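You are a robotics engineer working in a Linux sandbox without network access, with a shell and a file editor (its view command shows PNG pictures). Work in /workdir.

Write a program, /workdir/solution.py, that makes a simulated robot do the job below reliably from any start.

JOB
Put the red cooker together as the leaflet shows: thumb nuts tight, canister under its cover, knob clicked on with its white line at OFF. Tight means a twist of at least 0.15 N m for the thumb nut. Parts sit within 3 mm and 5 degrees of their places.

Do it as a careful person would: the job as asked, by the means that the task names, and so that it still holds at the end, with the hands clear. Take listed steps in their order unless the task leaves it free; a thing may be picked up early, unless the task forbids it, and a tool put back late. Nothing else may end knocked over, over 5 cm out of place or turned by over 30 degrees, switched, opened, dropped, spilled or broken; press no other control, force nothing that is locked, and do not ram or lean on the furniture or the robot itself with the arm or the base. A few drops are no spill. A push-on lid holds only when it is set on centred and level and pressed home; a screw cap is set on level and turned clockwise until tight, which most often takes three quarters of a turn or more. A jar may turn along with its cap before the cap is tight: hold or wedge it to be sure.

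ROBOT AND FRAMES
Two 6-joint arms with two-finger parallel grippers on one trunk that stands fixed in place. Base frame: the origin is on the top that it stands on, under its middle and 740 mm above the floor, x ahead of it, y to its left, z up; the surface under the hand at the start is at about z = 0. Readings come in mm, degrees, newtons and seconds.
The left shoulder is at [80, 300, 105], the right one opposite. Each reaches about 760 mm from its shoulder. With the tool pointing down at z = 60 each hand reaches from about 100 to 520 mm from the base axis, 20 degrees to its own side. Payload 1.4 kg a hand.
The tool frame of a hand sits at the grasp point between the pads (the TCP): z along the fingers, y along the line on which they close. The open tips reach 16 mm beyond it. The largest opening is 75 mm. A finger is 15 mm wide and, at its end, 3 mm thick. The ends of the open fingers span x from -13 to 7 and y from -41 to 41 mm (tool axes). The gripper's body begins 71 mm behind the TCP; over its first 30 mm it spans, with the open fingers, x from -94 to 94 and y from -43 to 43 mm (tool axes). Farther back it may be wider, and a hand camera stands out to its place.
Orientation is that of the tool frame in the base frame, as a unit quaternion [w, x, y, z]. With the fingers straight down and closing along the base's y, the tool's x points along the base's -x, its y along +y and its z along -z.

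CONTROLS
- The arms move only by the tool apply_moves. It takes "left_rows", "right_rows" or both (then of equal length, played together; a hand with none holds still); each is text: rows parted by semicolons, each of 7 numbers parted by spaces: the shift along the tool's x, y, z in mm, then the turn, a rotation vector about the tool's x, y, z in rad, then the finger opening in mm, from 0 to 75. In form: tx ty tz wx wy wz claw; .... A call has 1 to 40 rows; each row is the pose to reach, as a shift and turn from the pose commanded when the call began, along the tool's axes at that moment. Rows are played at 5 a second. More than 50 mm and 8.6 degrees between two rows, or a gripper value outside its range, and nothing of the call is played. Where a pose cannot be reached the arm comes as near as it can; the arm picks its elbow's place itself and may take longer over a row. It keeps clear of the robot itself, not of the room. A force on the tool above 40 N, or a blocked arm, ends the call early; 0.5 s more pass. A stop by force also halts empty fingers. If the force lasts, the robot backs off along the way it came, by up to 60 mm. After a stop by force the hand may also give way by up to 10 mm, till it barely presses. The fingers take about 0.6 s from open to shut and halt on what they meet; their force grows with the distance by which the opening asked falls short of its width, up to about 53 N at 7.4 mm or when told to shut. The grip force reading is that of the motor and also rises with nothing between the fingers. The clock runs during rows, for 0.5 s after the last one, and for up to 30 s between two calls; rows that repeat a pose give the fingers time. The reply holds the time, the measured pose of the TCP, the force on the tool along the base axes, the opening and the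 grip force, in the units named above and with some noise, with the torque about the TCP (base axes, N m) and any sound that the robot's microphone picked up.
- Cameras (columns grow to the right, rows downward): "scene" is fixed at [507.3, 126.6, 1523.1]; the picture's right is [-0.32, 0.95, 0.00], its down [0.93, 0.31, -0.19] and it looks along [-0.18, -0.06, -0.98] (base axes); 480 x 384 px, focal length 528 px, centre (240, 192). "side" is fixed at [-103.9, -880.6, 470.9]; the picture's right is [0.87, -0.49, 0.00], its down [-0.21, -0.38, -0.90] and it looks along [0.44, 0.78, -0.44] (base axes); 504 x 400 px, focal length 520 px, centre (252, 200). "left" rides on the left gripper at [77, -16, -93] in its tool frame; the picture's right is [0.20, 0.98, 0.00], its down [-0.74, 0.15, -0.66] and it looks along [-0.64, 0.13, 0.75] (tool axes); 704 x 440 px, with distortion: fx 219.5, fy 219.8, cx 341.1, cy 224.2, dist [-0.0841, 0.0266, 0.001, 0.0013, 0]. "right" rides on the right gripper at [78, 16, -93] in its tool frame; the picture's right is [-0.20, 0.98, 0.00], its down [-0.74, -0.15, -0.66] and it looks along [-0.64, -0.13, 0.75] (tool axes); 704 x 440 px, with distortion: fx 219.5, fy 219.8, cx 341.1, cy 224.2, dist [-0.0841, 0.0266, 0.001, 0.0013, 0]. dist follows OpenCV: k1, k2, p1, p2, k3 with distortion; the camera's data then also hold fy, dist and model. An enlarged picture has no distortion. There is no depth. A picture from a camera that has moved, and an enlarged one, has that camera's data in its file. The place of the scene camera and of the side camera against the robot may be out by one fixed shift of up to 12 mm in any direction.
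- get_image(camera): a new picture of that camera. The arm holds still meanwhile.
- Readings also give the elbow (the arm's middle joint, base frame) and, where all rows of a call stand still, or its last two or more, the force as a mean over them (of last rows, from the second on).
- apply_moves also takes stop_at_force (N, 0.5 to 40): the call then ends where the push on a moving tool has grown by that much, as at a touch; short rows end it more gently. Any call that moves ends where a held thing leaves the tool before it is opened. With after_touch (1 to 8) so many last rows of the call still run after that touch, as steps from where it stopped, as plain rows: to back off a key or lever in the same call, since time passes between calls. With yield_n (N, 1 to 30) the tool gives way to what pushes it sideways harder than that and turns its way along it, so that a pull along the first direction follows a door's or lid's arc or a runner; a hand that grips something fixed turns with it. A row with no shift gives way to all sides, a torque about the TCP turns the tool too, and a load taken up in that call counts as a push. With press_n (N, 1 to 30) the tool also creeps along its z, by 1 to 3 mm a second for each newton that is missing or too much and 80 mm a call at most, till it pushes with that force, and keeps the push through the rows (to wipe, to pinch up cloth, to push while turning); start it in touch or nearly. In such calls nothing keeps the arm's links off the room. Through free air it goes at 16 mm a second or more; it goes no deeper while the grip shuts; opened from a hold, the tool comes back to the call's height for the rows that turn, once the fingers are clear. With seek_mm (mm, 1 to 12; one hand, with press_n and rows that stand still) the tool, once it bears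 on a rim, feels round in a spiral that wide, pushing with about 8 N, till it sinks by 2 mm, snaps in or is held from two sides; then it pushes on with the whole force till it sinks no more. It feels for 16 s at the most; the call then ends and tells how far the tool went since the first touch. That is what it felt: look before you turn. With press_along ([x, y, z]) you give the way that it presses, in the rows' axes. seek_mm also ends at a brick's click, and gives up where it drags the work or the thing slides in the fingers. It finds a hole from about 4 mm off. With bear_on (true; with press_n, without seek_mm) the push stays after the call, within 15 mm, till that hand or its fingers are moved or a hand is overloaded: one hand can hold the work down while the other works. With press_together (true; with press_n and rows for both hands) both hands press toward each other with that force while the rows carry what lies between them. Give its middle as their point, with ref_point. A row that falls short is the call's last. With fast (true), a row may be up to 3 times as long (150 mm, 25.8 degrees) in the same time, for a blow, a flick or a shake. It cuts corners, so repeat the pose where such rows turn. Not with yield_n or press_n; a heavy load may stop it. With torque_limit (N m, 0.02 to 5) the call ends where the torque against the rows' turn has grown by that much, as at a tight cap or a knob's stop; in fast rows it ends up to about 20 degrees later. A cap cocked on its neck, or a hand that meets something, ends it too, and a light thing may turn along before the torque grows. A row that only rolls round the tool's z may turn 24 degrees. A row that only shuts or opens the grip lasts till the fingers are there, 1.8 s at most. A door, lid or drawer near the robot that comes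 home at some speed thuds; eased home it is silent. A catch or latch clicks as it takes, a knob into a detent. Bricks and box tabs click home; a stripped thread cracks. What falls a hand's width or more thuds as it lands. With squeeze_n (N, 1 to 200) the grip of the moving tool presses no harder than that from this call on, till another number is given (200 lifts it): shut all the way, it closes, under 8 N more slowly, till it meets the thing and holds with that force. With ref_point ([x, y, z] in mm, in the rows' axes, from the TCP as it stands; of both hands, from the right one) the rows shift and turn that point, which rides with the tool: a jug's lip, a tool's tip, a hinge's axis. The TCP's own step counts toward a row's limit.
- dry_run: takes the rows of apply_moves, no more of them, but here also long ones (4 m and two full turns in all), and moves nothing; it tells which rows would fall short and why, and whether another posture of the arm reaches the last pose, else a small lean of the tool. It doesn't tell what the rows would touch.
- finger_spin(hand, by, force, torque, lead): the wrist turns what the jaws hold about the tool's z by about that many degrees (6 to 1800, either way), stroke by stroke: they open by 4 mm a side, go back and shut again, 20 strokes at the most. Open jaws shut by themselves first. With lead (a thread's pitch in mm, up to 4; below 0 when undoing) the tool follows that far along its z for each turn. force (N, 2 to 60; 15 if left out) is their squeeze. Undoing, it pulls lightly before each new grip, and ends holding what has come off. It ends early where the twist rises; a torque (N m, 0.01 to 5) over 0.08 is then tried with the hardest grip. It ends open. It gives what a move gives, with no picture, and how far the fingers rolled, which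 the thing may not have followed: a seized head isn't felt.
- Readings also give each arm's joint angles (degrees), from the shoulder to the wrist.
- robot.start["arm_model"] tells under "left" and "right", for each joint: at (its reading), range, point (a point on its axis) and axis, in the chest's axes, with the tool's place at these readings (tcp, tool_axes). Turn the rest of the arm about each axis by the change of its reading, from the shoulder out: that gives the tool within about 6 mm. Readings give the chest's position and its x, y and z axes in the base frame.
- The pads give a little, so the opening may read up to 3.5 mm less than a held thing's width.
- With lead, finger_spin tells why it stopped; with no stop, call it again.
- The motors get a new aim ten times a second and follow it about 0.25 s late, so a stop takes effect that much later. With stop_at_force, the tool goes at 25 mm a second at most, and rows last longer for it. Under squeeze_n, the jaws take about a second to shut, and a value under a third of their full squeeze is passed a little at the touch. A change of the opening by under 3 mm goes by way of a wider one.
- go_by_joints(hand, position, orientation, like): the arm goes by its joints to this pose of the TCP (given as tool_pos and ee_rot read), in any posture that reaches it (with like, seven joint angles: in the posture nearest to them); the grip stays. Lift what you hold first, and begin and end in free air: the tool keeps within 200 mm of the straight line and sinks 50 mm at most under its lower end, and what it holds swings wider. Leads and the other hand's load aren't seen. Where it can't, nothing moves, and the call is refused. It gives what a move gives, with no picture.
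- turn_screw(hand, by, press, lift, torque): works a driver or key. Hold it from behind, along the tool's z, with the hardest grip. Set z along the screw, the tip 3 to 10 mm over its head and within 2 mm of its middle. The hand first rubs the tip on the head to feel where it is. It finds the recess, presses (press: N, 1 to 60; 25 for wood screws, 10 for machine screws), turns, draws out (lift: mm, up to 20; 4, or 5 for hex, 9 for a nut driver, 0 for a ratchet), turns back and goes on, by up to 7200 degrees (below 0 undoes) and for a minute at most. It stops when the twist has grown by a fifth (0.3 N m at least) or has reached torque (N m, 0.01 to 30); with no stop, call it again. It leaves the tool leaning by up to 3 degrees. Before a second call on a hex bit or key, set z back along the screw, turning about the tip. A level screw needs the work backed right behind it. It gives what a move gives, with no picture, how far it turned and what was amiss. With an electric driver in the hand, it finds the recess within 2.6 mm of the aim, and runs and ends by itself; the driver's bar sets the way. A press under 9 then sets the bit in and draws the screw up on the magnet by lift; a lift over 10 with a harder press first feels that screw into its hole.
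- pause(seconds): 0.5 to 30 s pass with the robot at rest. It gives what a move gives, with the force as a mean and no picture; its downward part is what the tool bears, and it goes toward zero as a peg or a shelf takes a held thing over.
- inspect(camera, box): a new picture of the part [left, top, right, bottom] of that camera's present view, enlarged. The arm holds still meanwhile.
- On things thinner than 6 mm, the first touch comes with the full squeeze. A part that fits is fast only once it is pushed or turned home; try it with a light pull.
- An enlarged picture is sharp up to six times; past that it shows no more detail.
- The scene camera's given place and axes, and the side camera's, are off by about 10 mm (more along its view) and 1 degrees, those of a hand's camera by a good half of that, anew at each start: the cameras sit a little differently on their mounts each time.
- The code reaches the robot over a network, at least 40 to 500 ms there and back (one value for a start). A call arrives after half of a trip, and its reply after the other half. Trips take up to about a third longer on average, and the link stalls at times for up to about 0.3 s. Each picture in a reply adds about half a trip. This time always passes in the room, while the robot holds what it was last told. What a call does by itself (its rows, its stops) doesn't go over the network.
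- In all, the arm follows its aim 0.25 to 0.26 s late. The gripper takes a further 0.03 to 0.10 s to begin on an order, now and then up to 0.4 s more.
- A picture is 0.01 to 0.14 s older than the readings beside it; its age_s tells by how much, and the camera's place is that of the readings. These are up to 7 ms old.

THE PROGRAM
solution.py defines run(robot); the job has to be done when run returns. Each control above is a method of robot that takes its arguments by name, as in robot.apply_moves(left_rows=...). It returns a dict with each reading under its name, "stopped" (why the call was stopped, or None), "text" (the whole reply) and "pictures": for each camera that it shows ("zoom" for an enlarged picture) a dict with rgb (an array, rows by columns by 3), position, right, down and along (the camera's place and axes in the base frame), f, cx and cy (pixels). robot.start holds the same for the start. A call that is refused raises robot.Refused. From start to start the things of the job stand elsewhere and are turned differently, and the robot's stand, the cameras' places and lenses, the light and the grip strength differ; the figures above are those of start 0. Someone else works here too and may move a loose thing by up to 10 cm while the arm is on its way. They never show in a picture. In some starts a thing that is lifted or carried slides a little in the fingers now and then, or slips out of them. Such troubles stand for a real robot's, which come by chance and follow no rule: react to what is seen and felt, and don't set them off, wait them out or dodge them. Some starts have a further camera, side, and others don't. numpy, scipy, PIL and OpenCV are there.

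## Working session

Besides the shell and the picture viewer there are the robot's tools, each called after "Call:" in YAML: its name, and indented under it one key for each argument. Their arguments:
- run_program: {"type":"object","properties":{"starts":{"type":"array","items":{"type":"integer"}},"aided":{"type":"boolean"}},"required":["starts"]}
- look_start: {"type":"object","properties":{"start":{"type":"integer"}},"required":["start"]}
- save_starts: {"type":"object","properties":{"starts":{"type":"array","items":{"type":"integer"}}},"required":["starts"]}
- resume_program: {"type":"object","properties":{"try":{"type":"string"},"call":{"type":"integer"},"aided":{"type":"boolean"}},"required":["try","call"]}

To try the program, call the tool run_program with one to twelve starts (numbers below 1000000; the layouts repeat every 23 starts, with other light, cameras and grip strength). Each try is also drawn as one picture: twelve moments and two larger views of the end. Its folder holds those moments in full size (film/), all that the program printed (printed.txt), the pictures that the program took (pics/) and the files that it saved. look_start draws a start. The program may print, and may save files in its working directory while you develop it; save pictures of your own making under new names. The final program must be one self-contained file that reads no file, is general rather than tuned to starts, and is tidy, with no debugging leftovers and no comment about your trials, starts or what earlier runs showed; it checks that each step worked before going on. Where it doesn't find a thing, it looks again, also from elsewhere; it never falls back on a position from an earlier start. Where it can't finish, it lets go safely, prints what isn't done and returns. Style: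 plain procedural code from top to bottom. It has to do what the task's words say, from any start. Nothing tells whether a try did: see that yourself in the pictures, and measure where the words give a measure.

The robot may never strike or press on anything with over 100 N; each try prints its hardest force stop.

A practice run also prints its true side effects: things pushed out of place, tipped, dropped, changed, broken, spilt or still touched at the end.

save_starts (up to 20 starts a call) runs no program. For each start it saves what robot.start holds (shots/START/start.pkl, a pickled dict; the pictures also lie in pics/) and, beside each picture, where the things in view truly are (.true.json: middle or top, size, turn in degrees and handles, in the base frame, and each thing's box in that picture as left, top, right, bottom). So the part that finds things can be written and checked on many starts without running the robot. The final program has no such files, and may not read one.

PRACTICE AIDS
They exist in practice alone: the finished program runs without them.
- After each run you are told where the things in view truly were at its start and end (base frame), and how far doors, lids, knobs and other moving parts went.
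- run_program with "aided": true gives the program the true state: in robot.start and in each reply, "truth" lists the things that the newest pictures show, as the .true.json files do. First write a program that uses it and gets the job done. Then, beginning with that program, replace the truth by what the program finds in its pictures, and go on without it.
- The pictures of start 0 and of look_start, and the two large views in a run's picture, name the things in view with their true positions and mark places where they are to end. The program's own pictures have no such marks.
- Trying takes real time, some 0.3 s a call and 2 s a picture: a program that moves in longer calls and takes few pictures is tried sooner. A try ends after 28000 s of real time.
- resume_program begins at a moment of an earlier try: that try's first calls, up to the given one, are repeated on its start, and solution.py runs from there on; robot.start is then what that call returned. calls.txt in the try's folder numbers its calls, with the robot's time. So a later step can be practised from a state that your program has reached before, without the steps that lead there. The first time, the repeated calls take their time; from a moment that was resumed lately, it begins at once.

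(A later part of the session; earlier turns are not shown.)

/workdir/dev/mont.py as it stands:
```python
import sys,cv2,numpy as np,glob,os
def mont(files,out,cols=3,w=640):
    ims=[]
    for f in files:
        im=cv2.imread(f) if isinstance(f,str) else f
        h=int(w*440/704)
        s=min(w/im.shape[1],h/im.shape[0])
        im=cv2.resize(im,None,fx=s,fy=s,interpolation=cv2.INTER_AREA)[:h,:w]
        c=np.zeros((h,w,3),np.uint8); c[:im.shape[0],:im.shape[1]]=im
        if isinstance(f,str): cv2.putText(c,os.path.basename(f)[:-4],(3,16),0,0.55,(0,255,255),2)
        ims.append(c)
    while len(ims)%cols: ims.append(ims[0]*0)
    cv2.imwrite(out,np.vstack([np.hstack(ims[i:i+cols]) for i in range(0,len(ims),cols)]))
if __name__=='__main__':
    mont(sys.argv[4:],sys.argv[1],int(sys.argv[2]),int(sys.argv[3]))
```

View /workdir/tmp/a.png

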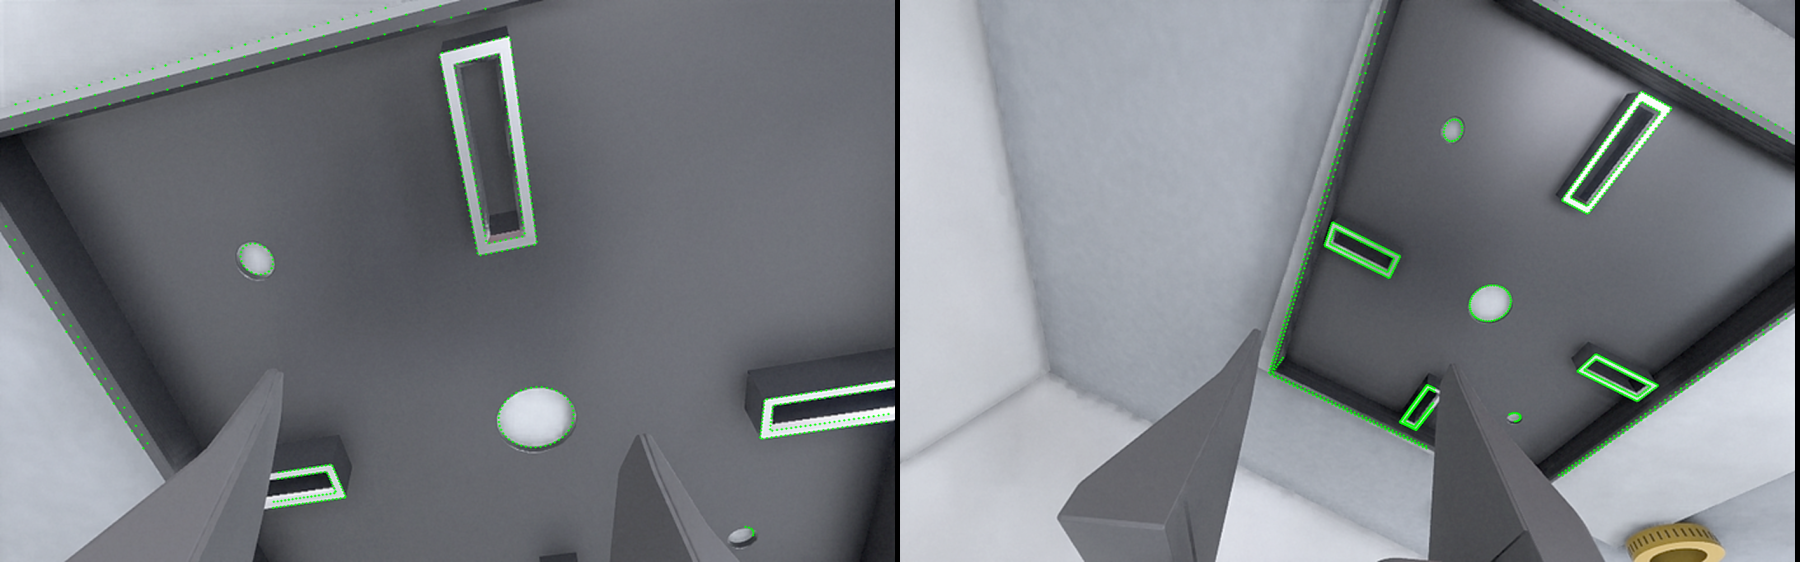

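```bash
cd /workdir && ls -la . src dev && cat src/a_geom.py
```

```text
.:
total 48
drwxr-xr-x  9 agent agent 4096 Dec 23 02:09 .
drwxr-xr-x 22 root  root  4096 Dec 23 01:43 ..
drwxr-xr-x  2 agent agent 4096 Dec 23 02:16 dev
drwxr-xr-x  2 agent agent 4096 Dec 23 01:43 pics
drwxr-xr-x 15 agent agent 4096 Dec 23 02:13 runs
drwxr-xr-x 25 agent agent 4096 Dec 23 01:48 shots
-rw-r--r--  1 agent agent 5078 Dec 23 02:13 solution.py
drwxr-xr-x  2 agent agent 4096 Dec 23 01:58 src
drwxr-xr-x  3 agent agent 4096 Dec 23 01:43 start0
drwxr-xr-x  2 agent agent 4096 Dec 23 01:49 tmp

dev:
total 411468
drwxr-xr-x 2 agent agent      4096 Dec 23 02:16 .
drwxr-xr-x 9 agent agent      4096 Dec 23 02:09 ..
-rw-r--r-- 1 agent agent      5571 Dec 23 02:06 ba.py
-rw-r--r-- 1 agent agent      2145 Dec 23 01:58 dv.py
-rw-r--r-- 1 agent agent      1302 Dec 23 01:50 e1.py
-rw-r--r-- 1 agent agent      1622 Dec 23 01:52 e2.py
-rw-r--r-- 1 agent agent      1626 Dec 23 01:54 e3.py
-rw-r--r-- 1 agent agent      1657 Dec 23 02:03 e4.py
-rw-r--r-- 1 agent agent       643 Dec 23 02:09 e5.py
-rw-r--r-- 1 agent agent      1308 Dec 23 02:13 e6.py
-rw-r--r-- 1 agent agent      1423 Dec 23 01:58 f1.py
-rw-r--r-- 1 agent agent      1538 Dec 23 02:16 f10.py
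-rw-r--r-- 1 agent agent       995 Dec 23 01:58 f2.py
-rw-r--r-- 1 agent agent      1667 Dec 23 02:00 f3.py
-rw-r--r-- 1 agent agent       420 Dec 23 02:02 f4.py
-rw-r--r-- 1 agent agent      1977 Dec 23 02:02 f5.py
-rw-r--r-- 1 agent agent       600 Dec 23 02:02 f6.py
-rw-r--r-- 1 agent agent      1016 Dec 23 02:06 f7.py
-rw-r--r-- 1 agent agent       904 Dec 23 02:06 f8.py
-rw-r--r-- 1 agent agent      3815 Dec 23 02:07 f9.py
-rw-r--r-- 1 agent agent  33777372 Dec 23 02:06 fing.pkl
-rw-r--r-- 1 agent agent       435 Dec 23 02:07 fpar.pkl
-rw-r--r-- 1 agent agent      1550 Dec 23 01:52 k1.py
-rw-r--r-- 1 agent agent       386 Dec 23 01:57 k2.py
-rw-r--r-- 1 agent agent       765 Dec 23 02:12 k3.py
-rw-r--r-- 1 agent agent       719 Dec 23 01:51 mont.py
-rw-r--r-- 1 agent agent 235402512 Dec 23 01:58 obs1.pkl
-rw-r--r-- 1 agent agent  76018409 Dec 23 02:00 obs2.pkl
-rw-r--r-- 1 agent agent  76018586 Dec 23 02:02 obs3.pkl
-rw-r--r-- 1 agent agent      2148 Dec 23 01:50 x0.py

src:
total 24
drwxr-xr-x 2 agent agent 4096 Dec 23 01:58 .
drwxr-xr-x 9 agent agent 4096 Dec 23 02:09 ..
-rw-r--r-- 1 agent agent 7137 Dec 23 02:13 a_geom.py
-rw-r--r-- 1 agent agent 6767 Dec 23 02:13 b_fit.py
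"""Puts the red table cooker together in the order of its leaflet.

Every part has an edge model that is fitted to the pictures. The scene camera finds the parts,
the hand cameras guide each grip and each insertion, and every step is checked by sight.
Lengths are in mm, angles in degrees unless they are part of a twist, poses are 4 x 4 matrices.
"""
from types import SimpleNamespace as Record

import cv2
import numpy as np
from scipy.optimize import least_squares
from scipy.spatial import ConvexHull
from scipy.spatial.transform import Rotation

cv2.setNumThreads(1)


# ---------------------------------------------------------------- poses

EYE = np.eye(4)
UP = np.array([0.0, 0.0, 1.0])


def shift(x=0.0, y=0.0, z=0.0):
    T = EYE.copy()
    T[:3, 3] = x, y, z
    return T


def turn(axis, degrees):
    """The turn about coordinate axis 0, 1 or 2."""
    c, s = np.cos(np.radians(degrees)), np.sin(np.radians(degrees))
    i, j = (axis + 1) % 3, (axis + 2) % 3
    T = EYE.copy()
    T[i, i], T[i, j], T[j, i], T[j, j] = c, -s, s, c
    return T


def from_twist(v):
    """The pose for a shift v[:3] and a rotation vector v[3:] in radians."""
    T = shift(*v[:3])
    T[:3, :3] = cv2.Rodrigues(np.array(v[3:6], float))[0]
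    return T


def to_twist(T):
    return np.r_[T[:3, 3], Rotation.from_matrix(T[:3, :3]).as_rotvec()]


def inv(T):
    out = EYE.copy()
    out[:3, :3] = T[:3, :3].T
    out[:3, 3] = -T[:3, :3].T @ T[:3, 3]
    return out


def carry(T, points):
    return np.asarray(points, float) @ T[:3, :3].T + T[:3, 3]


def norm(v):
    return np.linalg.norm(v, axis=-1)


def unit(v):
    return v / np.maximum(norm(v), 1e-9)[..., None]


def wrap(degrees, period=360.0):
    return (degrees + period / 2) % period - period / 2


def yaw_of(T):
    return np.degrees(np.arctan2(T[1, 0] - T[0, 1], T[0, 0] + T[1, 1]))


def tilt_of(T):
    return np.degrees(np.arccos(np.clip(T[2, 2], -1, 1)))


def angle_of(T):
    return np.degrees(np.arccos(np.clip((np.trace(T[:3, :3]) - 1) / 2, -1, 1)))


def swing(a, b):
    """The shortest turn that takes direction a to direction b."""
    axis = np.cross(a, b)
    return from_twist(np.r_[0, 0, 0, unit(axis) * np.arctan2(norm(axis), np.dot(a, b))])


# ---------------------------------------------------------------- edge models
# A model holds points on its sharp edges with their directions and spacings, its cones (whose
# outline depends on the eye) and convex hulls that hide what lies behind them. An edge is "lit"
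# (1 or -1) if its left or right side is known to be the brighter one.

def model(points=(), ways=(), steps=0.0, lit=0.0, cones=(), hulls=()):
    points = np.reshape(points, (-1, 3))
    each = np.ones(len(points))
    return Record(points=points, ways=np.reshape(ways, (-1, 3)), steps=steps * each, lit=lit * each,
                  cones=list(cones), hulls=list(hulls))


def merge(*models):
    arrays = [np.concatenate([getattr(m, key) for m in models]) for key in ('points', 'ways', 'steps', 'lit')]
    return model(*arrays, [c for m in models for c in m.cones], [h for m in models for h in m.hulls])


def moved(m, T):
    back = inv(T)
    return model(carry(T, m.points), m.ways @ T[:3, :3].T, m.steps, m.lit,
                 [(T @ c[0], *c[1:]) for c in m.cones], [h @ back for h in m.hulls])


def line(a, b, step, lit=0):
    a, b = np.array(a, float), np.array(b, float)
    n = max(1, round(norm(b - a) / step))
    along = (np.arange(n)[:, None] + 0.5) / n
    return model(a + along * (b - a), np.tile(unit(b - a), (n, 1)), step, lit)


def loop(outline, z, step, lit=0):
    return merge(*[line([*a, z], [*b, z], step, lit) for a, b in zip(outline, np.roll(outline, -1, 0))])


def solid(outline, z0, z1):
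    """A prism without edges, over a convex outline that runs counter-clockwise."""
    a = np.array(outline, float)
    out = unit(np.roll(a, -1, 0) - a) @ [[0, -1], [1, 0]]
    sides = np.c_[out, np.zeros(len(a)), -(out * a).sum(1)]
    return model(hulls=[np.r_[sides, [[0, 0, 1, -z1], [0, 0, -1, z0]]]])


def cage(outline, z0, z1, step):
    return merge(loop(outline, z0, step), loop(outline, z1, step), *[line([*p, z0], [*p, z1], step) for p in outline])


def prism(outline, z0, z1, step):
    return merge(solid(outline, z0, z1), cage(outline, z0, z1, step))


def rect(x0, x1, y0, y1):
    return [(x0, y0), (x1, y0), (x1, y1), (x0, y1)]


def walls(x0, x1, y0, y1, thick, z0, z1, step):
    """Four walls inside a rectangle."""
    inner = x0 + thick, x1 - thick, y0 + thick, y1 - thick
    sides = (x0, inner[0], y0, y1), (inner[1], x1, y0, y1), (x0, x1, y0, inner[2]), (x0, x1, inner[3], y1)
    return merge(cage(rect(x0, x1, y0, y1), z0, z1, step), cage(rect(*inner), z0, z1, step),
                 *[solid(rect(*side), z0, z1) for side in sides])


def circle(r, z, step):
    n = max(8, round(2 * np.pi * r / step))
    a = np.arange(n) * 2 * np.pi / n
    return model(np.c_[r * np.cos(a), r * np.sin(a), np.full(n, z)], np.c_[-np.sin(a), np.cos(a), np.zeros(n)], step)


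def cone(r0, z0, r1, z1, step, rims=(0, 1)):
    a = np.arange(20) * np.pi / 10
    slope = (r1 - r0) / (z1 - z0)
    sides = np.c_[np.cos(a), np.sin(a), np.full(20, -slope), np.full(20, slope * z0 - 0.987 * r0)]
    body = model(cones=[(EYE, r0, z0, r1, z1, step)], hulls=[np.r_[sides, [[0, 0, 1, -z1], [0, 0, -1, z0]]]])
    return merge(body, *[circle(*((r0, z0), (r1, z1))[k], step) for k in rims])


def hull(points):
    return model(hulls=[np.unique(ConvexHull(points).equations.round(6), axis=0)])


def rounded(x0, x1, y0, y1, z0, z1, r, step):
    """A box with rounded edges: these show only where they form its outline."""
    middle, half = np.array([x0 + x1, y0 + y1, z0 + z1]) / 2, np.array([x1 - x0, y1 - y0, z1 - z0]) / 2 - r
    signs = np.array([[x, y, z] for x in (-1, 1) for y in (-1, 1) for z in (-1, 1)])
    box = hull([middle + s * (half + r * axis) for s in signs for axis in np.eye(3)])
    box.cones = [(shift(*(middle + s * half)) @ swing(UP, np.eye(3)[k]), r, 0, r, 2 * half[k], step)
                 for k in range(3) for s in signs if s[k] < 0 and (k == 2 or s[2] > 0)]
    return box


def edges_from(m, eye):
    """The model's sharp edges together with its cones' outlines as seen from the eye."""
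    lines = [m]
    for T, r0, z0, r1, z1, step in m.cones:
        x, y, z = carry(inv(T), eye)
        ratio = (r0 + (r1 - r0) * (z - z0) / (z1 - z0)) / max(np.hypot(x, y), 1e-6)
        if abs(ratio) < 1:
            for a in np.arctan2(y, x) + np.arccos(ratio) * np.array([1, -1]):
                ends = carry(T, [[r * np.cos(a), r * np.sin(a), h] for r, h in ((r0, z0), (r1, z1))])
                lines.append(line(*ends, step))
    return merge(*lines)


def hidden(hulls, points, eye, skin=0.15):
    """Which points lie behind one of the hulls."""
    out = np.zeros(len(points), bool)
    for planes in hulls:
        a = planes[:, :3] @ points.T + planes[:, 3:] + skin
        b = (planes[:, :3] @ eye + planes[:, 3] + skin)[:, None]
        t = a / (a - b + 1e-12)
        out |= np.where(a > b, t, 0).max(0, initial=0) < np.where(a <= b, t, 1).min(0, initial=1)
    return out
```

```bash
cd /workdir && cat src/b_fit.py && cat dev/dv.py && cat dev/x0.py
```

```text
# ---------------------------------------------------------------- pictures and model fitting

def make_view(picture):
    """A picture without distortion, with the camera's pose as the robot gives it."""
    T = shift(*picture['position'])
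    T[:3, :3] = Rotation.from_matrix(np.c_[picture['right'], picture['down'], picture['along']]).as_matrix()
    rgb = np.ascontiguousarray(picture['rgb'])
    return Record(rgb=rgb, T=T, f=picture['f'], centre=np.array([picture['cx'], picture['cy']]) - 0.5,
                  size=np.array(rgb.shape[1::-1]), slopes={})


def project(view, points):
    """Pixels of points given in the camera's frame."""
    return view.centre + view.f * points[..., :2] / np.maximum(points[..., 2:], 1e-3)


def slopes(view, blur):
    """Per pixel: the colour gradient's outer product in units of the grain, and the brightness gradient."""
    if blur not in view.slopes:
        smooth = cv2.GaussianBlur(np.sqrt(view.rgb.astype(np.float32) + 4), (0, 0), blur)
        gx, gy = cv2.Scharr(smooth, -1, 1, 0), cv2.Scharr(smooth, -1, 0, 1)
        ones = np.ones((1, 3), np.float32)
        tensor = cv2.merge([cv2.transform(a * b, ones) for a, b in ((gx, gx), (gx, gy), (gy, gy))])
        grain = np.median(tensor[::3, ::3, 0] + tensor[::3, ::3, 2]) + (0.6 / blur) ** 2
        view.slopes[blur] = tensor / np.float32(grain), cv2.merge([cv2.transform(g, ones) for g in (gx, gy)])
    return view.slopes[blur]


def edge_strength(view, blur, pixels, normals, lit):
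    """How steep the picture is across each normal at the pixels, and how well that marks an edge (0 to 1)."""
    t, g = [cv2.remap(layer, pixels.astype(np.float32), None, cv2.INTER_LINEAR) for layer in slopes(view, blur)]
    nx, ny = normals[:, :1].astype(np.float32), normals[:, 1:].astype(np.float32)
    across = np.maximum(t[..., 0] * nx * nx + 2 * t[..., 1] * nx * ny + t[..., 2] * ny * ny, 0)
    aligned = np.square(np.square(across / (t[..., 0] + t[..., 2] + 1e-6)))
    right_way = lit[:, None] * (g[..., 0] * nx + g[..., 1] * ny) <= 0
    return np.sqrt(across), across / (across + 25) * aligned * right_way


def visible_edges(view, m, T, blockers=()):
    """The edge points of a model at pose T in the camera's frame that show, past the blockers' hulls."""
    eye = inv(T)[:3, 3]
    e = edges_from(m, eye)
    seen = carry(T, e.points)
    pixels = project(view, seen)
    along = project(view, seen + 0.1 * e.ways @ T[:3, :3].T) - pixels
    k = np.flatnonzero((seen[:, 2] > 25) & (pixels > 3).all(1) & (pixels < view.size - 4).all(1))
    k = k[~hidden(m.hulls, e.points[k], eye)]
    k = k[~hidden(blockers, seen[k], np.zeros(3))]
    return Record(points=e.points[k], pixels=pixels[k], normals=unit(along[k]) @ [[0, 1], [-1, 0]],
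                  weights=np.minimum(1, 10 * norm(along[k]) * e.steps[k] / 4), lit=e.lit[k])


def edge_peaks(view, edges, reach, blur):
    """The best few edges in the picture across each model edge: their offsets in pixels and their worth."""
    spacing = max(1.0, blur * 0.7)
    offsets = np.arange(-np.ceil(reach / spacing) - 1, np.ceil(reach / spacing) + 2) * spacing
    steep, worth = edge_strength(view, blur, edges.pixels[:, None] + offsets[:, None] * edges.normals[:, None],
                                 edges.normals, edges.lit)
    before, here, after = steep[:, :-2], steep[:, 1:-1], steep[:, 2:]
    worth = worth[:, 1:-1] * ((here > before) & (here >= after))
    places = offsets[1:-1] + spacing * np.clip(0.5 * (after - before) / (2 * here - before - after + 1e-6), -1, 1)
    best = np.argsort(-worth, axis=1)[:, :4]
    return np.take_along_axis(places, best, 1), np.take_along_axis(worth, best, 1)


def match(view, m, T, blockers=(), reach=1.5):
    """The share of the model's visible edges that the picture confirms."""
    edges = visible_edges(view, m, T, blockers)
    if len(edges.points) < 8:
        return 0.0
    places, worth = edge_peaks(view, edges, 2 * reach, 1.2)
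    return float(np.average((worth * np.exp(-0.5 * (places / reach) ** 2)).max(1), weights=edges.weights))


def slide(view, m, T, reach, blockers=(), count=1):
    """Swing the model about the camera, by up to reach pixels, to where its edges match best."""
    edges = visible_edges(view, m, T, blockers)
    if len(edges.points) < 8:
        return [(0.0, T)]
    blur = 1.2 if reach <= 24 else 2.0 if reach <= 60 else 3.5
    grid = np.arange(-(reach // (1.3 * blur)), reach // (1.3 * blur) + 1) * 1.3 * blur
    shifts = np.stack(np.meshgrid(grid, grid), -1).reshape(-1, 2)
    k = np.unique(np.linspace(0, len(edges.points) - 1, 250).astype(int))
    worth = edge_strength(view, blur, edges.pixels[k, None] + shifts, edges.normals[k], edges.lit[k])[1]
    scores = (edges.weights[k] @ worth / edges.weights[k].sum()).reshape(len(grid), -1)
    peaks = np.where(scores >= cv2.dilate(scores, np.ones((3, 3))), scores, 0).ravel()
    middle = edges.pixels.mean(0) - view.centre
    return [(peaks[i], swing(np.r_[middle, view.f], np.r_[middle + shifts[i], view.f]) @ T)
            for i in np.argsort(-peaks)[:count]]


def stiffness(mm, degrees):
    """The information matrix of a twist known to within so many mm and degrees (one value or three of each)."""
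    return np.diag(np.r_[np.ones(3) * mm, np.radians(np.ones(3) * degrees)] ** -2.0)


def refine(view, m, T, reaches=(12, 6, 3), blockers=(), prior=None, trust=None):
    """Fit the model's pose in the camera's frame to the edges. Gives the pose and its information matrix."""
    prior = T if prior is None else prior
    trust = stiffness(20, 10) if trust is None else trust
    normal_matrix = np.zeros((6, 6))
    for reach in reaches:
        edges = visible_edges(view, m, T, blockers)
        if len(edges.points) < 8:
            break
        places, worth = edge_peaks(view, edges, reach, 2.0 if reach > 8 else 1.2)
        for spread in reach * np.array([0.6, 0.5, 0.4, 0.33, 0.28]):
            seen = carry(T, edges.points)
            misses = places - ((project(view, seen) - edges.pixels) * edges.normals).sum(1)[:, None]
            votes = worth * np.exp(-0.5 * (misses / spread) ** 2)
            total = votes.sum(1)
            miss = (votes * misses).sum(1) / (total + 1e-9)
            weight = edges.weights * total / (total + 0.25) / (1.5 + spread) ** 2
            pull = view.f / seen[:, 2:] * np.c_[edges.normals, -(edges.normals * seen[:, :2]).sum(1) / seen[:, 2]]
            pull = pull @ T[:3, :3]
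            J = np.c_[pull, np.cross(edges.points, pull)]
            normal_matrix = J.T @ (J * weight[:, None])
            T = T @ from_twist(np.linalg.solve(normal_matrix + trust,
                                               J.T @ (weight * miss) + trust @ to_twist(inv(T) @ prior)))
    return T, normal_matrix
import pickle,glob,sys,os
os.environ.setdefault('OPENBLAS_NUM_THREADS','1')
for _f in sorted(glob.glob('/workdir/src/[a-y]_*.py')): exec(compile(open(_f).read(),_f,'exec'))
from mont import mont
np.set_printoptions(precision=2,suppress=True,linewidth=200)
def draw(view,m,T,blockers=(),im=None,col=(0,255,0),s=2):
    if im is None: im=cv2.resize((255*(view.rgb[...,::-1]/255.)**0.7).astype(np.uint8),None,fx=s,fy=s,interpolation=cv2.INTER_CUBIC)
    e=visible_edges(view,m,T,blockers)
    for p in e.pixels: cv2.circle(im,tuple(np.round(((p+.5)*s-.5)*4).astype(int).tolist()),5,col,-1,cv2.LINE_AA,2)
    return im
def load(run): return pickle.load(open(f'/workdir/runs/{run}/log.pkl','rb'))
def truth_pose(L,name,k=0):
    t=[t for t in L[0][2]['truth'] if t['name']==name][k]
    return shift(*t['centre'][:2],t['centre'][2]-t['size'][2]/2 if name!='red cooker' else 0)@turn(2,t['yaw'])
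def zooms(L):
    out=[];last=None
    for i,(n,k,r) in enumerate(L):
        if 'left_tool_pos' in r: last=r
        if n=='inspect':
            v=make_view(r['pictures']['zoom']); v.cam=k['camera']; v.r=last; v.i=i; v.box=k['box']; out.append(v)
    return out
def toolpose(r,h):
    q=r[h+'_ee_rot']; T=shift(*r[h+'_tool_pos']); T[:3,:3]=Rotation.from_quat([*q[1:],q[0]]).as_matrix(); return T
def ortho(view,T,x0,x1,y0,y1,z,s=4,grid=10):
    X,Y=np.meshgrid(np.arange(x0,x1,1/s),np.arange(y1,y0,-1/s))
    px=project(view,carry(T,np.stack([X,Y,X*0+z],-1))).astype(np.float32)
    im=cv2.remap((255*(view.rgb[...,::-1]/255.)**0.7).astype(np.uint8),px,None,cv2.INTER_CUBIC); o=im.copy()
    for x in range(int(np.ceil(x0/grid))*grid,int(x1),grid):
        u=int((x-x0)*s); cv2.line(o,(u,0),(u,9999),(255,255,0),1)
    for y in range(int(np.ceil(y0/grid))*grid,int(y1),grid):
        v=int((y1-y)*s); cv2.line(o,(0,v),(9999,v),(255,255,0),1)
    im=cv2.addWeighted(im,.75,o,.25,0)
    for x in range(int(np.ceil(x0/grid/2))*grid*2,int(x1),grid*2): cv2.putText(im,str(x),(int((x-x0)*s)-8,12),0,.4,(0,255,255),1)
    for y in range(int(np.ceil(y0/grid/2))*grid*2,int(y1),grid*2): cv2.putText(im,str(y),(0,int((y1-y)*s)+4),0,.4,(0,255,255),1)
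    return im
import numpy as np, cv2, pickle, time
from scipy.spatial.transform import Rotation as Rot
def rot(v): return cv2.Rodrigues(np.asarray(v,float))[0]
def rvec(R): return Rot.from_matrix(R).as_rotvec()
def pose(R=np.eye(3),p=(0,0,0)):
    T=np.eye(4); T[:3,:3]=R; T[:3,3]=p; return T
def inv(T): return pose(T[:3,:3].T,-T[:3,:3].T@T[:3,3])
def rz(d): return rot([0,0,np.radians(d)])
def ry(d): return rot([0,np.radians(d),0])
def rx(d): return rot([np.radians(d),0,0])
DOWN=np.diag([-1.,1,-1])
class S: pass
LOG=[]
def call(name,**kw):
    r=getattr(S.robot,name)(**kw)
    if 'left_tool_pos' in r: S.r=r
    LOG.append((name,kw,r))
    return r
def tool(h,r=None):
    r=r or S.r; q=r[h+'_ee_rot']
    return pose(Rot.from_quat([*q[1:],q[0]]).as_matrix(),r[h+'_tool_pos'])
def rel(h,D,gap,step=40,turn=8,**kw):
    w=rvec(D[:3,:3]); t=D[:3,3]
    n=int(max(1,np.ceil(np.linalg.norm(t)/step),np.ceil(np.degrees(np.linalg.norm(w))/turn)))
    rows='; '.join(' '.join('%.4f'%v for v in [*(t*k/n),*(w*k/n),gap]) for k in range(1,n+1))
    r=call('apply_moves',**{h+'_rows':rows},**kw)
    if r['stopped']: print('STOP',r['stopped'])
    return r
def go(h,T,gap=75,**kw):
    return rel(h,inv(tool(h))@T,gap,**kw)
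def P(h,x,y,z,lean=0,roll=0):
    az=np.degrees(np.arctan2(y-(300 if h=='left' else -300),x-60))
    return pose(rz(az)@ry(-lean)@rz(roll)@DOWN,[x,y,z])
def proj(c,p):
    d=np.asarray(p,float)-c['position']; z=d@c['along']
    x,y=d@c['right']/z,d@c['down']/z
    if 'dist' in c:
        r2=x*x+y*y; k=1+c['dist'][0]*r2+c['dist'][1]*r2*r2; x*=k;y*=k
    return np.array([c['cx']+c['f']*x,c['cy']+c['f']*y])
def zoom(cam,c,p,k):
    H,W=c['rgb'].shape[:2]; u,v=proj(c,p); w,h=W/k/2,H/k/2
    u=np.clip(u,w,W-w); v=np.clip(v,h,H-h)
    return call('inspect',camera=cam,box=[int(u-w),int(v-h),int(u+w),int(v+h)])['pictures']['zoom']
def pic(cam): return call('get_image',camera=cam)['pictures'][cam]
def begin(robot):
    S.robot=robot; S.r=robot.start; LOG.append(('start',{},robot.start))
    S.truth={}
    for t in robot.start.get('truth',[]): S.truth.setdefault(t['name'],[]).append(t)
def end():
    pickle.dump(LOG,open('log.pkl','wb'))
```

```bash
cd /workdir/dev && for f in f3.py f7.py f8.py f9.py f10.py; do echo "=== $f"; cat $f; done
```

```text
=== f3.py
from ba import *
def cooker(p,s=3):
    peg=lambda r,z0,z1,c,ch: merge(cone(r,z0,r,z1-ch,1,(0,)),cone(r,z1-ch,r-c,z1,1,(1,)))
    bay=merge(walls(-p.bw,p.bw,p.by0,p.by1,p.bt,p.zf,p.zt,s),rounded(-p.cw,p.cw,p.cy0,p.by0,6,p.zc,p.r,s),
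      moved(peg(p.kr,p.zc,p.kz,p.kc,p.kh),shift(p.kx,p.ky)),loop([(p.t0,p.ky-p.tw),(p.t1,p.ky),(p.t0,p.ky+p.tw)],p.zc+.2,1),
      prism(rect(-p.ew,p.ew,p.ey,p.by1-p.bt),p.zf,p.ez,2),prism(rect(-p.gw,p.gw,p.gy0,p.gy1),p.zf,p.gz,2),
      prism(rect(p.gw,p.hw,p.gy0,p.gy1),p.zf,p.hz,2),prism(rect(-p.hw,-p.gw,p.gy0,p.gy1),p.zf,p.hz,2))
    return merge(rounded(p.x0,p.x1,-p.y,p.y,6,p.zd,p.r,s),walls(-p.ro,p.ro,-p.ro,p.ro,p.rt,p.zd,p.zr,s),peg(p.pr,p.zd,p.pz,p.pc,p.ph),
      *[moved(peg(p.sr,p.zd,p.sz,p.sc,p.sh),shift(k*p.sx,k*p.sy)) for k in(1,-1)],moved(bay,shift(p.bx)))
par=dict(x0=-112,x1=112,y=123,zd=60,ro=111.5,rt=3,zr=66,bx=159,bw=46.5,cw=46.5,by0=-60.5,by1=122,bt=3,zf=8,zt=70,cy0=-123,zc=70,pr=9,pz=81,pc=2.5,ph=5,sr=3,sz=71,sc=1,sh=3,sx=62,sy=62,kr=3,kz=82,kc=1,kh=3,kx=0,ky=-93.5,t0=-28.5,t1=-22,tw=4.6,r=2.5,ew=19,ey=111,ez=38,gw=18,gy0=-35,gy1=-29,gz=22,hw=27,hz=42)
if __name__=='__main__':
    _,obs=pickle.load(open('obs2.pkl','rb'))
    for o in obs: o[1]=o[1]@shift(-47.3,0,2.4)
    free=[k for k in par if k not in('zd','sx','sy','x1')]
    par=ba(cooker,par,free,obs,(5,4,3))
    par=ba(cooker,par,'ew ey ez gw gy0 gy1 gz hw hz'.split(),[list(o) for o in obs[::2]],(12,10,8,6),sig=8)
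    par=ba(cooker,par,free,obs,(5,4,3,3,2))
    for o in obs: o[0].slopes={}
    pickle.dump((par,obs),open('obs3.pkl','wb'))
    mont([draw(v,cooker(Record(**par)),T,bl) for v,T,bl in [obs[16],obs[20]]],'../tmp/a.png',2,960)
=== f7.py
from ba import *
def fing(p,g):
    out=[]
    for s in(1,-1):
        P=lambda x,y,z:(x,s*(g/2+y),z)
        out+=[line(P(p.xa,p.y0,p.za),P(p.xd,p.y0+p.y1,-40),1),line(P(p.xa,p.y0,p.za),P(p.xb,p.y0,p.zb),1),line(P(p.xb,p.y0,p.zb),P(p.xc,p.y0,-25),1),
          line(P(p.xt,p.yt,p.za),P(p.xk,p.yk,p.zk),1),line(P(p.xk,p.yk,p.zk),P(p.xe,p.ye,-40),1),line(P(p.xt,p.yt-1,p.zt),P(p.xt,1.5,p.zt),.3)]
    return merge(*out)
par=dict(xa=7,y0=0,y1=0,za=15,xd=4,xb=-3,zb=15,xc=-45,xt=7,yt=3.5,xk=5,yk=8,zk=-12,xe=3,ye=22,zt=16)
G=[]
for run in('008_start4','008_start21','007_start0','007_start5','006_start3'):
    Z=zooms(load(run))
    for h in('left','right'):
        vs=[v for v in Z if v.cam==h and v.box[0] in(223,282) and v.box[1] in(161,141,178)]
        if vs: G.append(vs)
print([[v.r[v.cam+'_finger_gap'] for v in vs] for vs in G])
pickle.dump(G,open('fing.pkl','wb'))
mont([draw(v,fing(Record(**par),v.r[v.cam+'_finger_gap']),inv(v.T)@toolpose(v.r,v.cam)) for v in [g[0] for g in G[:6]]],'../tmp/a.png',3,600)
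=== f8.py
exec(open('f7.py').read().split("G=[]")[0])
G=pickle.load(open('fing.pkl','rb'))
fn=lambda p,v: fing(p,v.r[v.cam+'_finger_gap'])
par.update(xa=5,xt=5,xk=3,yk=7,xd=2,xe=1)
for it in range(2):
    groups=[]
    for vs in G:
        v=vs[0]; X=inv(v.T)@toolpose(v.r,v.cam)
        s,T=search(v,fn(Record(**par),v),[shift(z=d)@X for d in range(-18,19,3)],60,trust=stiffness(6,.4))
        groups.append(dict(views=[(v,[]) for v in vs[:3]],T=T,prior=X,trust=stiffness(5,.5))); print('%.2f'%s,end=' ')
    par=ba2(fn,par,[k for k in par if k not in('zt','y0','y1')],groups,(10,6,4,3,2,2))
for g in groups: e=to_twist(g['prior']@inv(g['T'])); print(e[:3],np.degrees(e[3:]),[round(match(v,fn(Record(**par),v),g['T']),2) for v,_ in g['views']])
mont([draw(g['views'][k][0],fn(Record(**par),g['views'][k][0]),g['T']) for g,k in zip(groups[2:],(0,0,2))],'../tmp/a.png',3,640)
pickle.dump(par,open('fpar.pkl','wb'))
=== f9.py
from ba import *
def nut(p,v=None): return merge(cone(p.r,p.z1,p.r,18,1),cone(p.rh,0,p.rh,p.z1,1),circle(p.rb,18,.7),circle(p.rb,0,.7))
def knob(p,v=None): return merge(cone(19,0,p.r1,p.z1,1.2),rounded(-p.l,p.l,-p.w,p.w,p.z1-2,p.h,p.r,1),loop(rect(p.x0,p.x1,-p.lw,p.lw),p.h+.2,.6))
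def prong(p,v=None): return moved(merge(prism([(p.x0+p.c,0),(28-p.c,0),(28,p.c),(28,52-p.b),(28-p.b,52),(p.x0,52),(p.x0,p.c)],-p.t,p.t,1.5),prism([(p.x1,p.z1),(p.x0,p.z0),(p.x0,52),(p.x1,52)],-p.t,p.t,1.5)),turn(0,90))
def can(p,v=None): return moved(merge(cone(25,p.a,25,p.b,2),circle(25,p.c,2),circle(25,p.d,2),cone(25,p.e,25,p.a,2,()),cone(p.rn+3,p.f,25,p.e,2,()),cone(p.rn,p.g,p.rn,p.f,1.5,(0,)),cone(p.rs,-77.5,p.rs,p.g,1)),shift(z=25)@turn(0,-90))
def cover(p,v=None): return merge(prism(rect(-47,47,-p.l,p.l),p.z0,p.z1,3),rounded(-p.w,p.w,-p.hl,p.hl,p.z1-1,26,p.r,1.2))
def base(p,v=None): return merge(cone(p.rf,0,p.rf,p.z0,1.5),cone(28,p.z0,28,p.z1,1.5),cone(p.rb,p.z1,p.rb,p.z2,1.5),cone(p.rb,p.z2,p.rt,25,1.5,(1,)),circle(p.ri,25,1.2))
def ring(p,v=None): return merge(cone(29,p.z0,29,14,1.5),circle(p.ri,14,1.5))
def cap(p,v=None): return merge(cone(p.rs,0,p.rs,p.z0,1.5),cone(29,p.z0,29,p.z1,1.5),cone(29,p.z1,p.rt,16,1.5,(1,)))
def pan(p,v=None): return merge(walls(-105,105,-105,105,p.t,0,22,3),solid(rect(-105,105,-105,105),0,p.zf),circle(p.rc,p.zf,1.5),*[moved(circle(p.rs,p.zf,1.2),shift(k*p.s,k*p.s)) for k in(1,-1)],*[moved(walls(p.x0,p.x1,-p.w,p.w,p.st,p.zf,p.zs,1.5),turn(2,90*k)) for k in range(4)])
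M={'thumb nut':(nut,dict(r=13,z1=7,rh=7.5,rb=3.3),['r']),'control knob':(knob,dict(r1=17,z1=12,l=17,w=5.5,h=26,r=2,x0=3,x1=16,lw=1.5),[]),
'pot prong':(prong,dict(x0=-5,c=2,b=5,t=3,x1=-28,z1=45,z0=35),['c','x1']),'blue gas canister':(can,dict(a=-42,b=75,c=40,d=57,e=-48,f=-57,rn=15,g=-69,rs=2),[]),
'canister cover':(cover,dict(l=91,z0=6,z1=8,w=5,hl=25,r=2.5),[]),'burner base':(base,dict(rf=21,z0=10,z1=16,rb=17,z2=22,rt=15,ri=9.6),[]),
'flame ring':(ring,dict(z0=0,ri=18),[]),'burner cap':(cap,dict(rs=17,z0=7,z1=15,rt=28),[]),'drip pan':(pan,dict(t=2,zf=2,rc=11.5,rs=4.7,s=62,x0=59,x1=99,w=6.5,st=2.5,zs=15),[])}
def blockers(X,g):
    return [h for s in(1,-1) for h in hull(carry(X,[[x,s*(g/2+y),z] for z,xs,ys in((17,(-7,8),(-1,5)),(-45,(-70,8),(-1,25))) for x in xs for y in ys])).hulls]
if __name__=='__main__':
    exec(open('f7.py').read().split("par=dict")[0]); fp=pickle.load(open('fpar.pkl','rb'))
    for k in fp:
        if k[0]=='x': fp[k]+=2.7
    V=[]
    for run in('008_start4','008_start21'):
        L=load(run); Z=zooms(L)
        for h in('left','right'):
            v=[v for v in Z if v.cam==h][0]; X=inv(v.T)@toolpose(v.r,h)
            s,X=search(v,fing(Record(**fp),75),[shift(z=d)@X for d in range(-18,19,3)],60,trust=stiffness(6,.4))
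            for v in Z:
                if v.cam==h and 'what' in L[v.i][2]:
                    n=L[v.i][2]['what']; V.append((n,v,X@inv(toolpose(v.r,h))@truth_pose(L,n,-1 if n=='pot prong' else 0),blockers(X,75)))
    ims=[]
    for n in sys.argv[1:] or M:
        fn,par,fix=M[n]
        for it in range(2):
            groups=[]
            for nn,v,T0,bl in V:
                if nn==n:
                    s,T=search(v,fn(Record(**par)),[shift(z=d)@T0@turn(2,a) for d in(-12,-6,0,6,12) for a in(-4,0,4)],110,bl,trust=stiffness(15,3)); print('%.2f'%s,end=' ')
                    groups.append(dict(views=[(v,bl)],T=T,prior=T0,trust=stiffness(15,3),s=s))
            smax=max(g['s'] for g in groups); groups=[g for g in groups if g['s']>.65*smax]
            par=ba2(fn,par,[k for k in par if k not in fix],groups,(12,8,6,4,3,2) if it==0 else (5,3,2,2))
        g=groups[min(1,len(groups)-1)]; ims.append(draw(g['views'][0][0],fn(Record(**par)),g['T'],g['views'][0][1]))
        for x in V: x[1].slopes={}
    mont(ims,'../tmp/a.png',3,640)
=== f10.py
from f9 import *
def pan(p,v=None):
    o=rect(p.x0,p.x1,-p.w,p.w)
    sock=merge(solid(o,p.zf,p.zs),loop(o,p.zs,1.2,1),loop(rect(p.i0,p.i1,-p.iw,p.iw),p.zs,1.2,-1))
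    return merge(walls(-p.h,p.h,-p.h,p.h,p.t,p.z0,22,3),solid(rect(-p.h,p.h,-p.h,p.h),0,p.zf),circle(p.rc,p.zf,1.5),*[moved(circle(p.rs,p.zf,1.2),shift(k*p.s,k*p.s)) for k in(1,-1)],*[moved(sock,turn(2,90*k)) for k in range(4)])
par=dict(h=105,z0=0,t=2,zf=2,rc=11.3,rs=4.5,s=62,x0=59,x1=99,w=6.6,i0=61.7,i1=96.3,iw=4,zs=15.5)
exec(open('f7.py').read().split("par=dict")[0]); fp=pickle.load(open('fpar.pkl','rb'))
for k in fp:
    if k[0]=='x': fp[k]+=2.7
L=load('010_start0'); Z=zooms(L); h='left'; v=Z[0]; X=inv(v.T)@toolpose(v.r,h)
s,X=search(v,fing(Record(**fp),75),[shift(z=d)@X for d in range(-18,19,3)],60,trust=stiffness(6,.4))
for it in range(2):
    groups=[]
    for v in Z[1:]:
        T0=X@inv(toolpose(v.r,h))@truth_pose(L,'drip pan'); bl=blockers(X,75)
        s,T=search(v,pan(Record(**par)),[shift(z=d)@T0@turn(2,a) for d in(-8,0,8) for a in(-3,0,3)],50,bl,trust=stiffness(15,3)); print('%.2f'%s,end=' ')
        groups.append(dict(views=[(v,bl)],T=T,prior=T0,trust=stiffness(15,3),s=s))
    groups=[g for g in groups if g['s']>.4]
    par=ba2(pan,par,[k for k in par if k not in('h',)],groups,(6,4,3,2,2))
mont([draw(g['views'][0][0],pan(Record(**par)),g['T'],g['views'][0][1]) for g in groups[:2]],'../tmp/a.png',2,900)
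import collections,re
print(collections.Counter(re.sub(r'[\d.]+','#',r['text'])[:150] for n,k,r in L if n=='dry_run').most_common(5))
```

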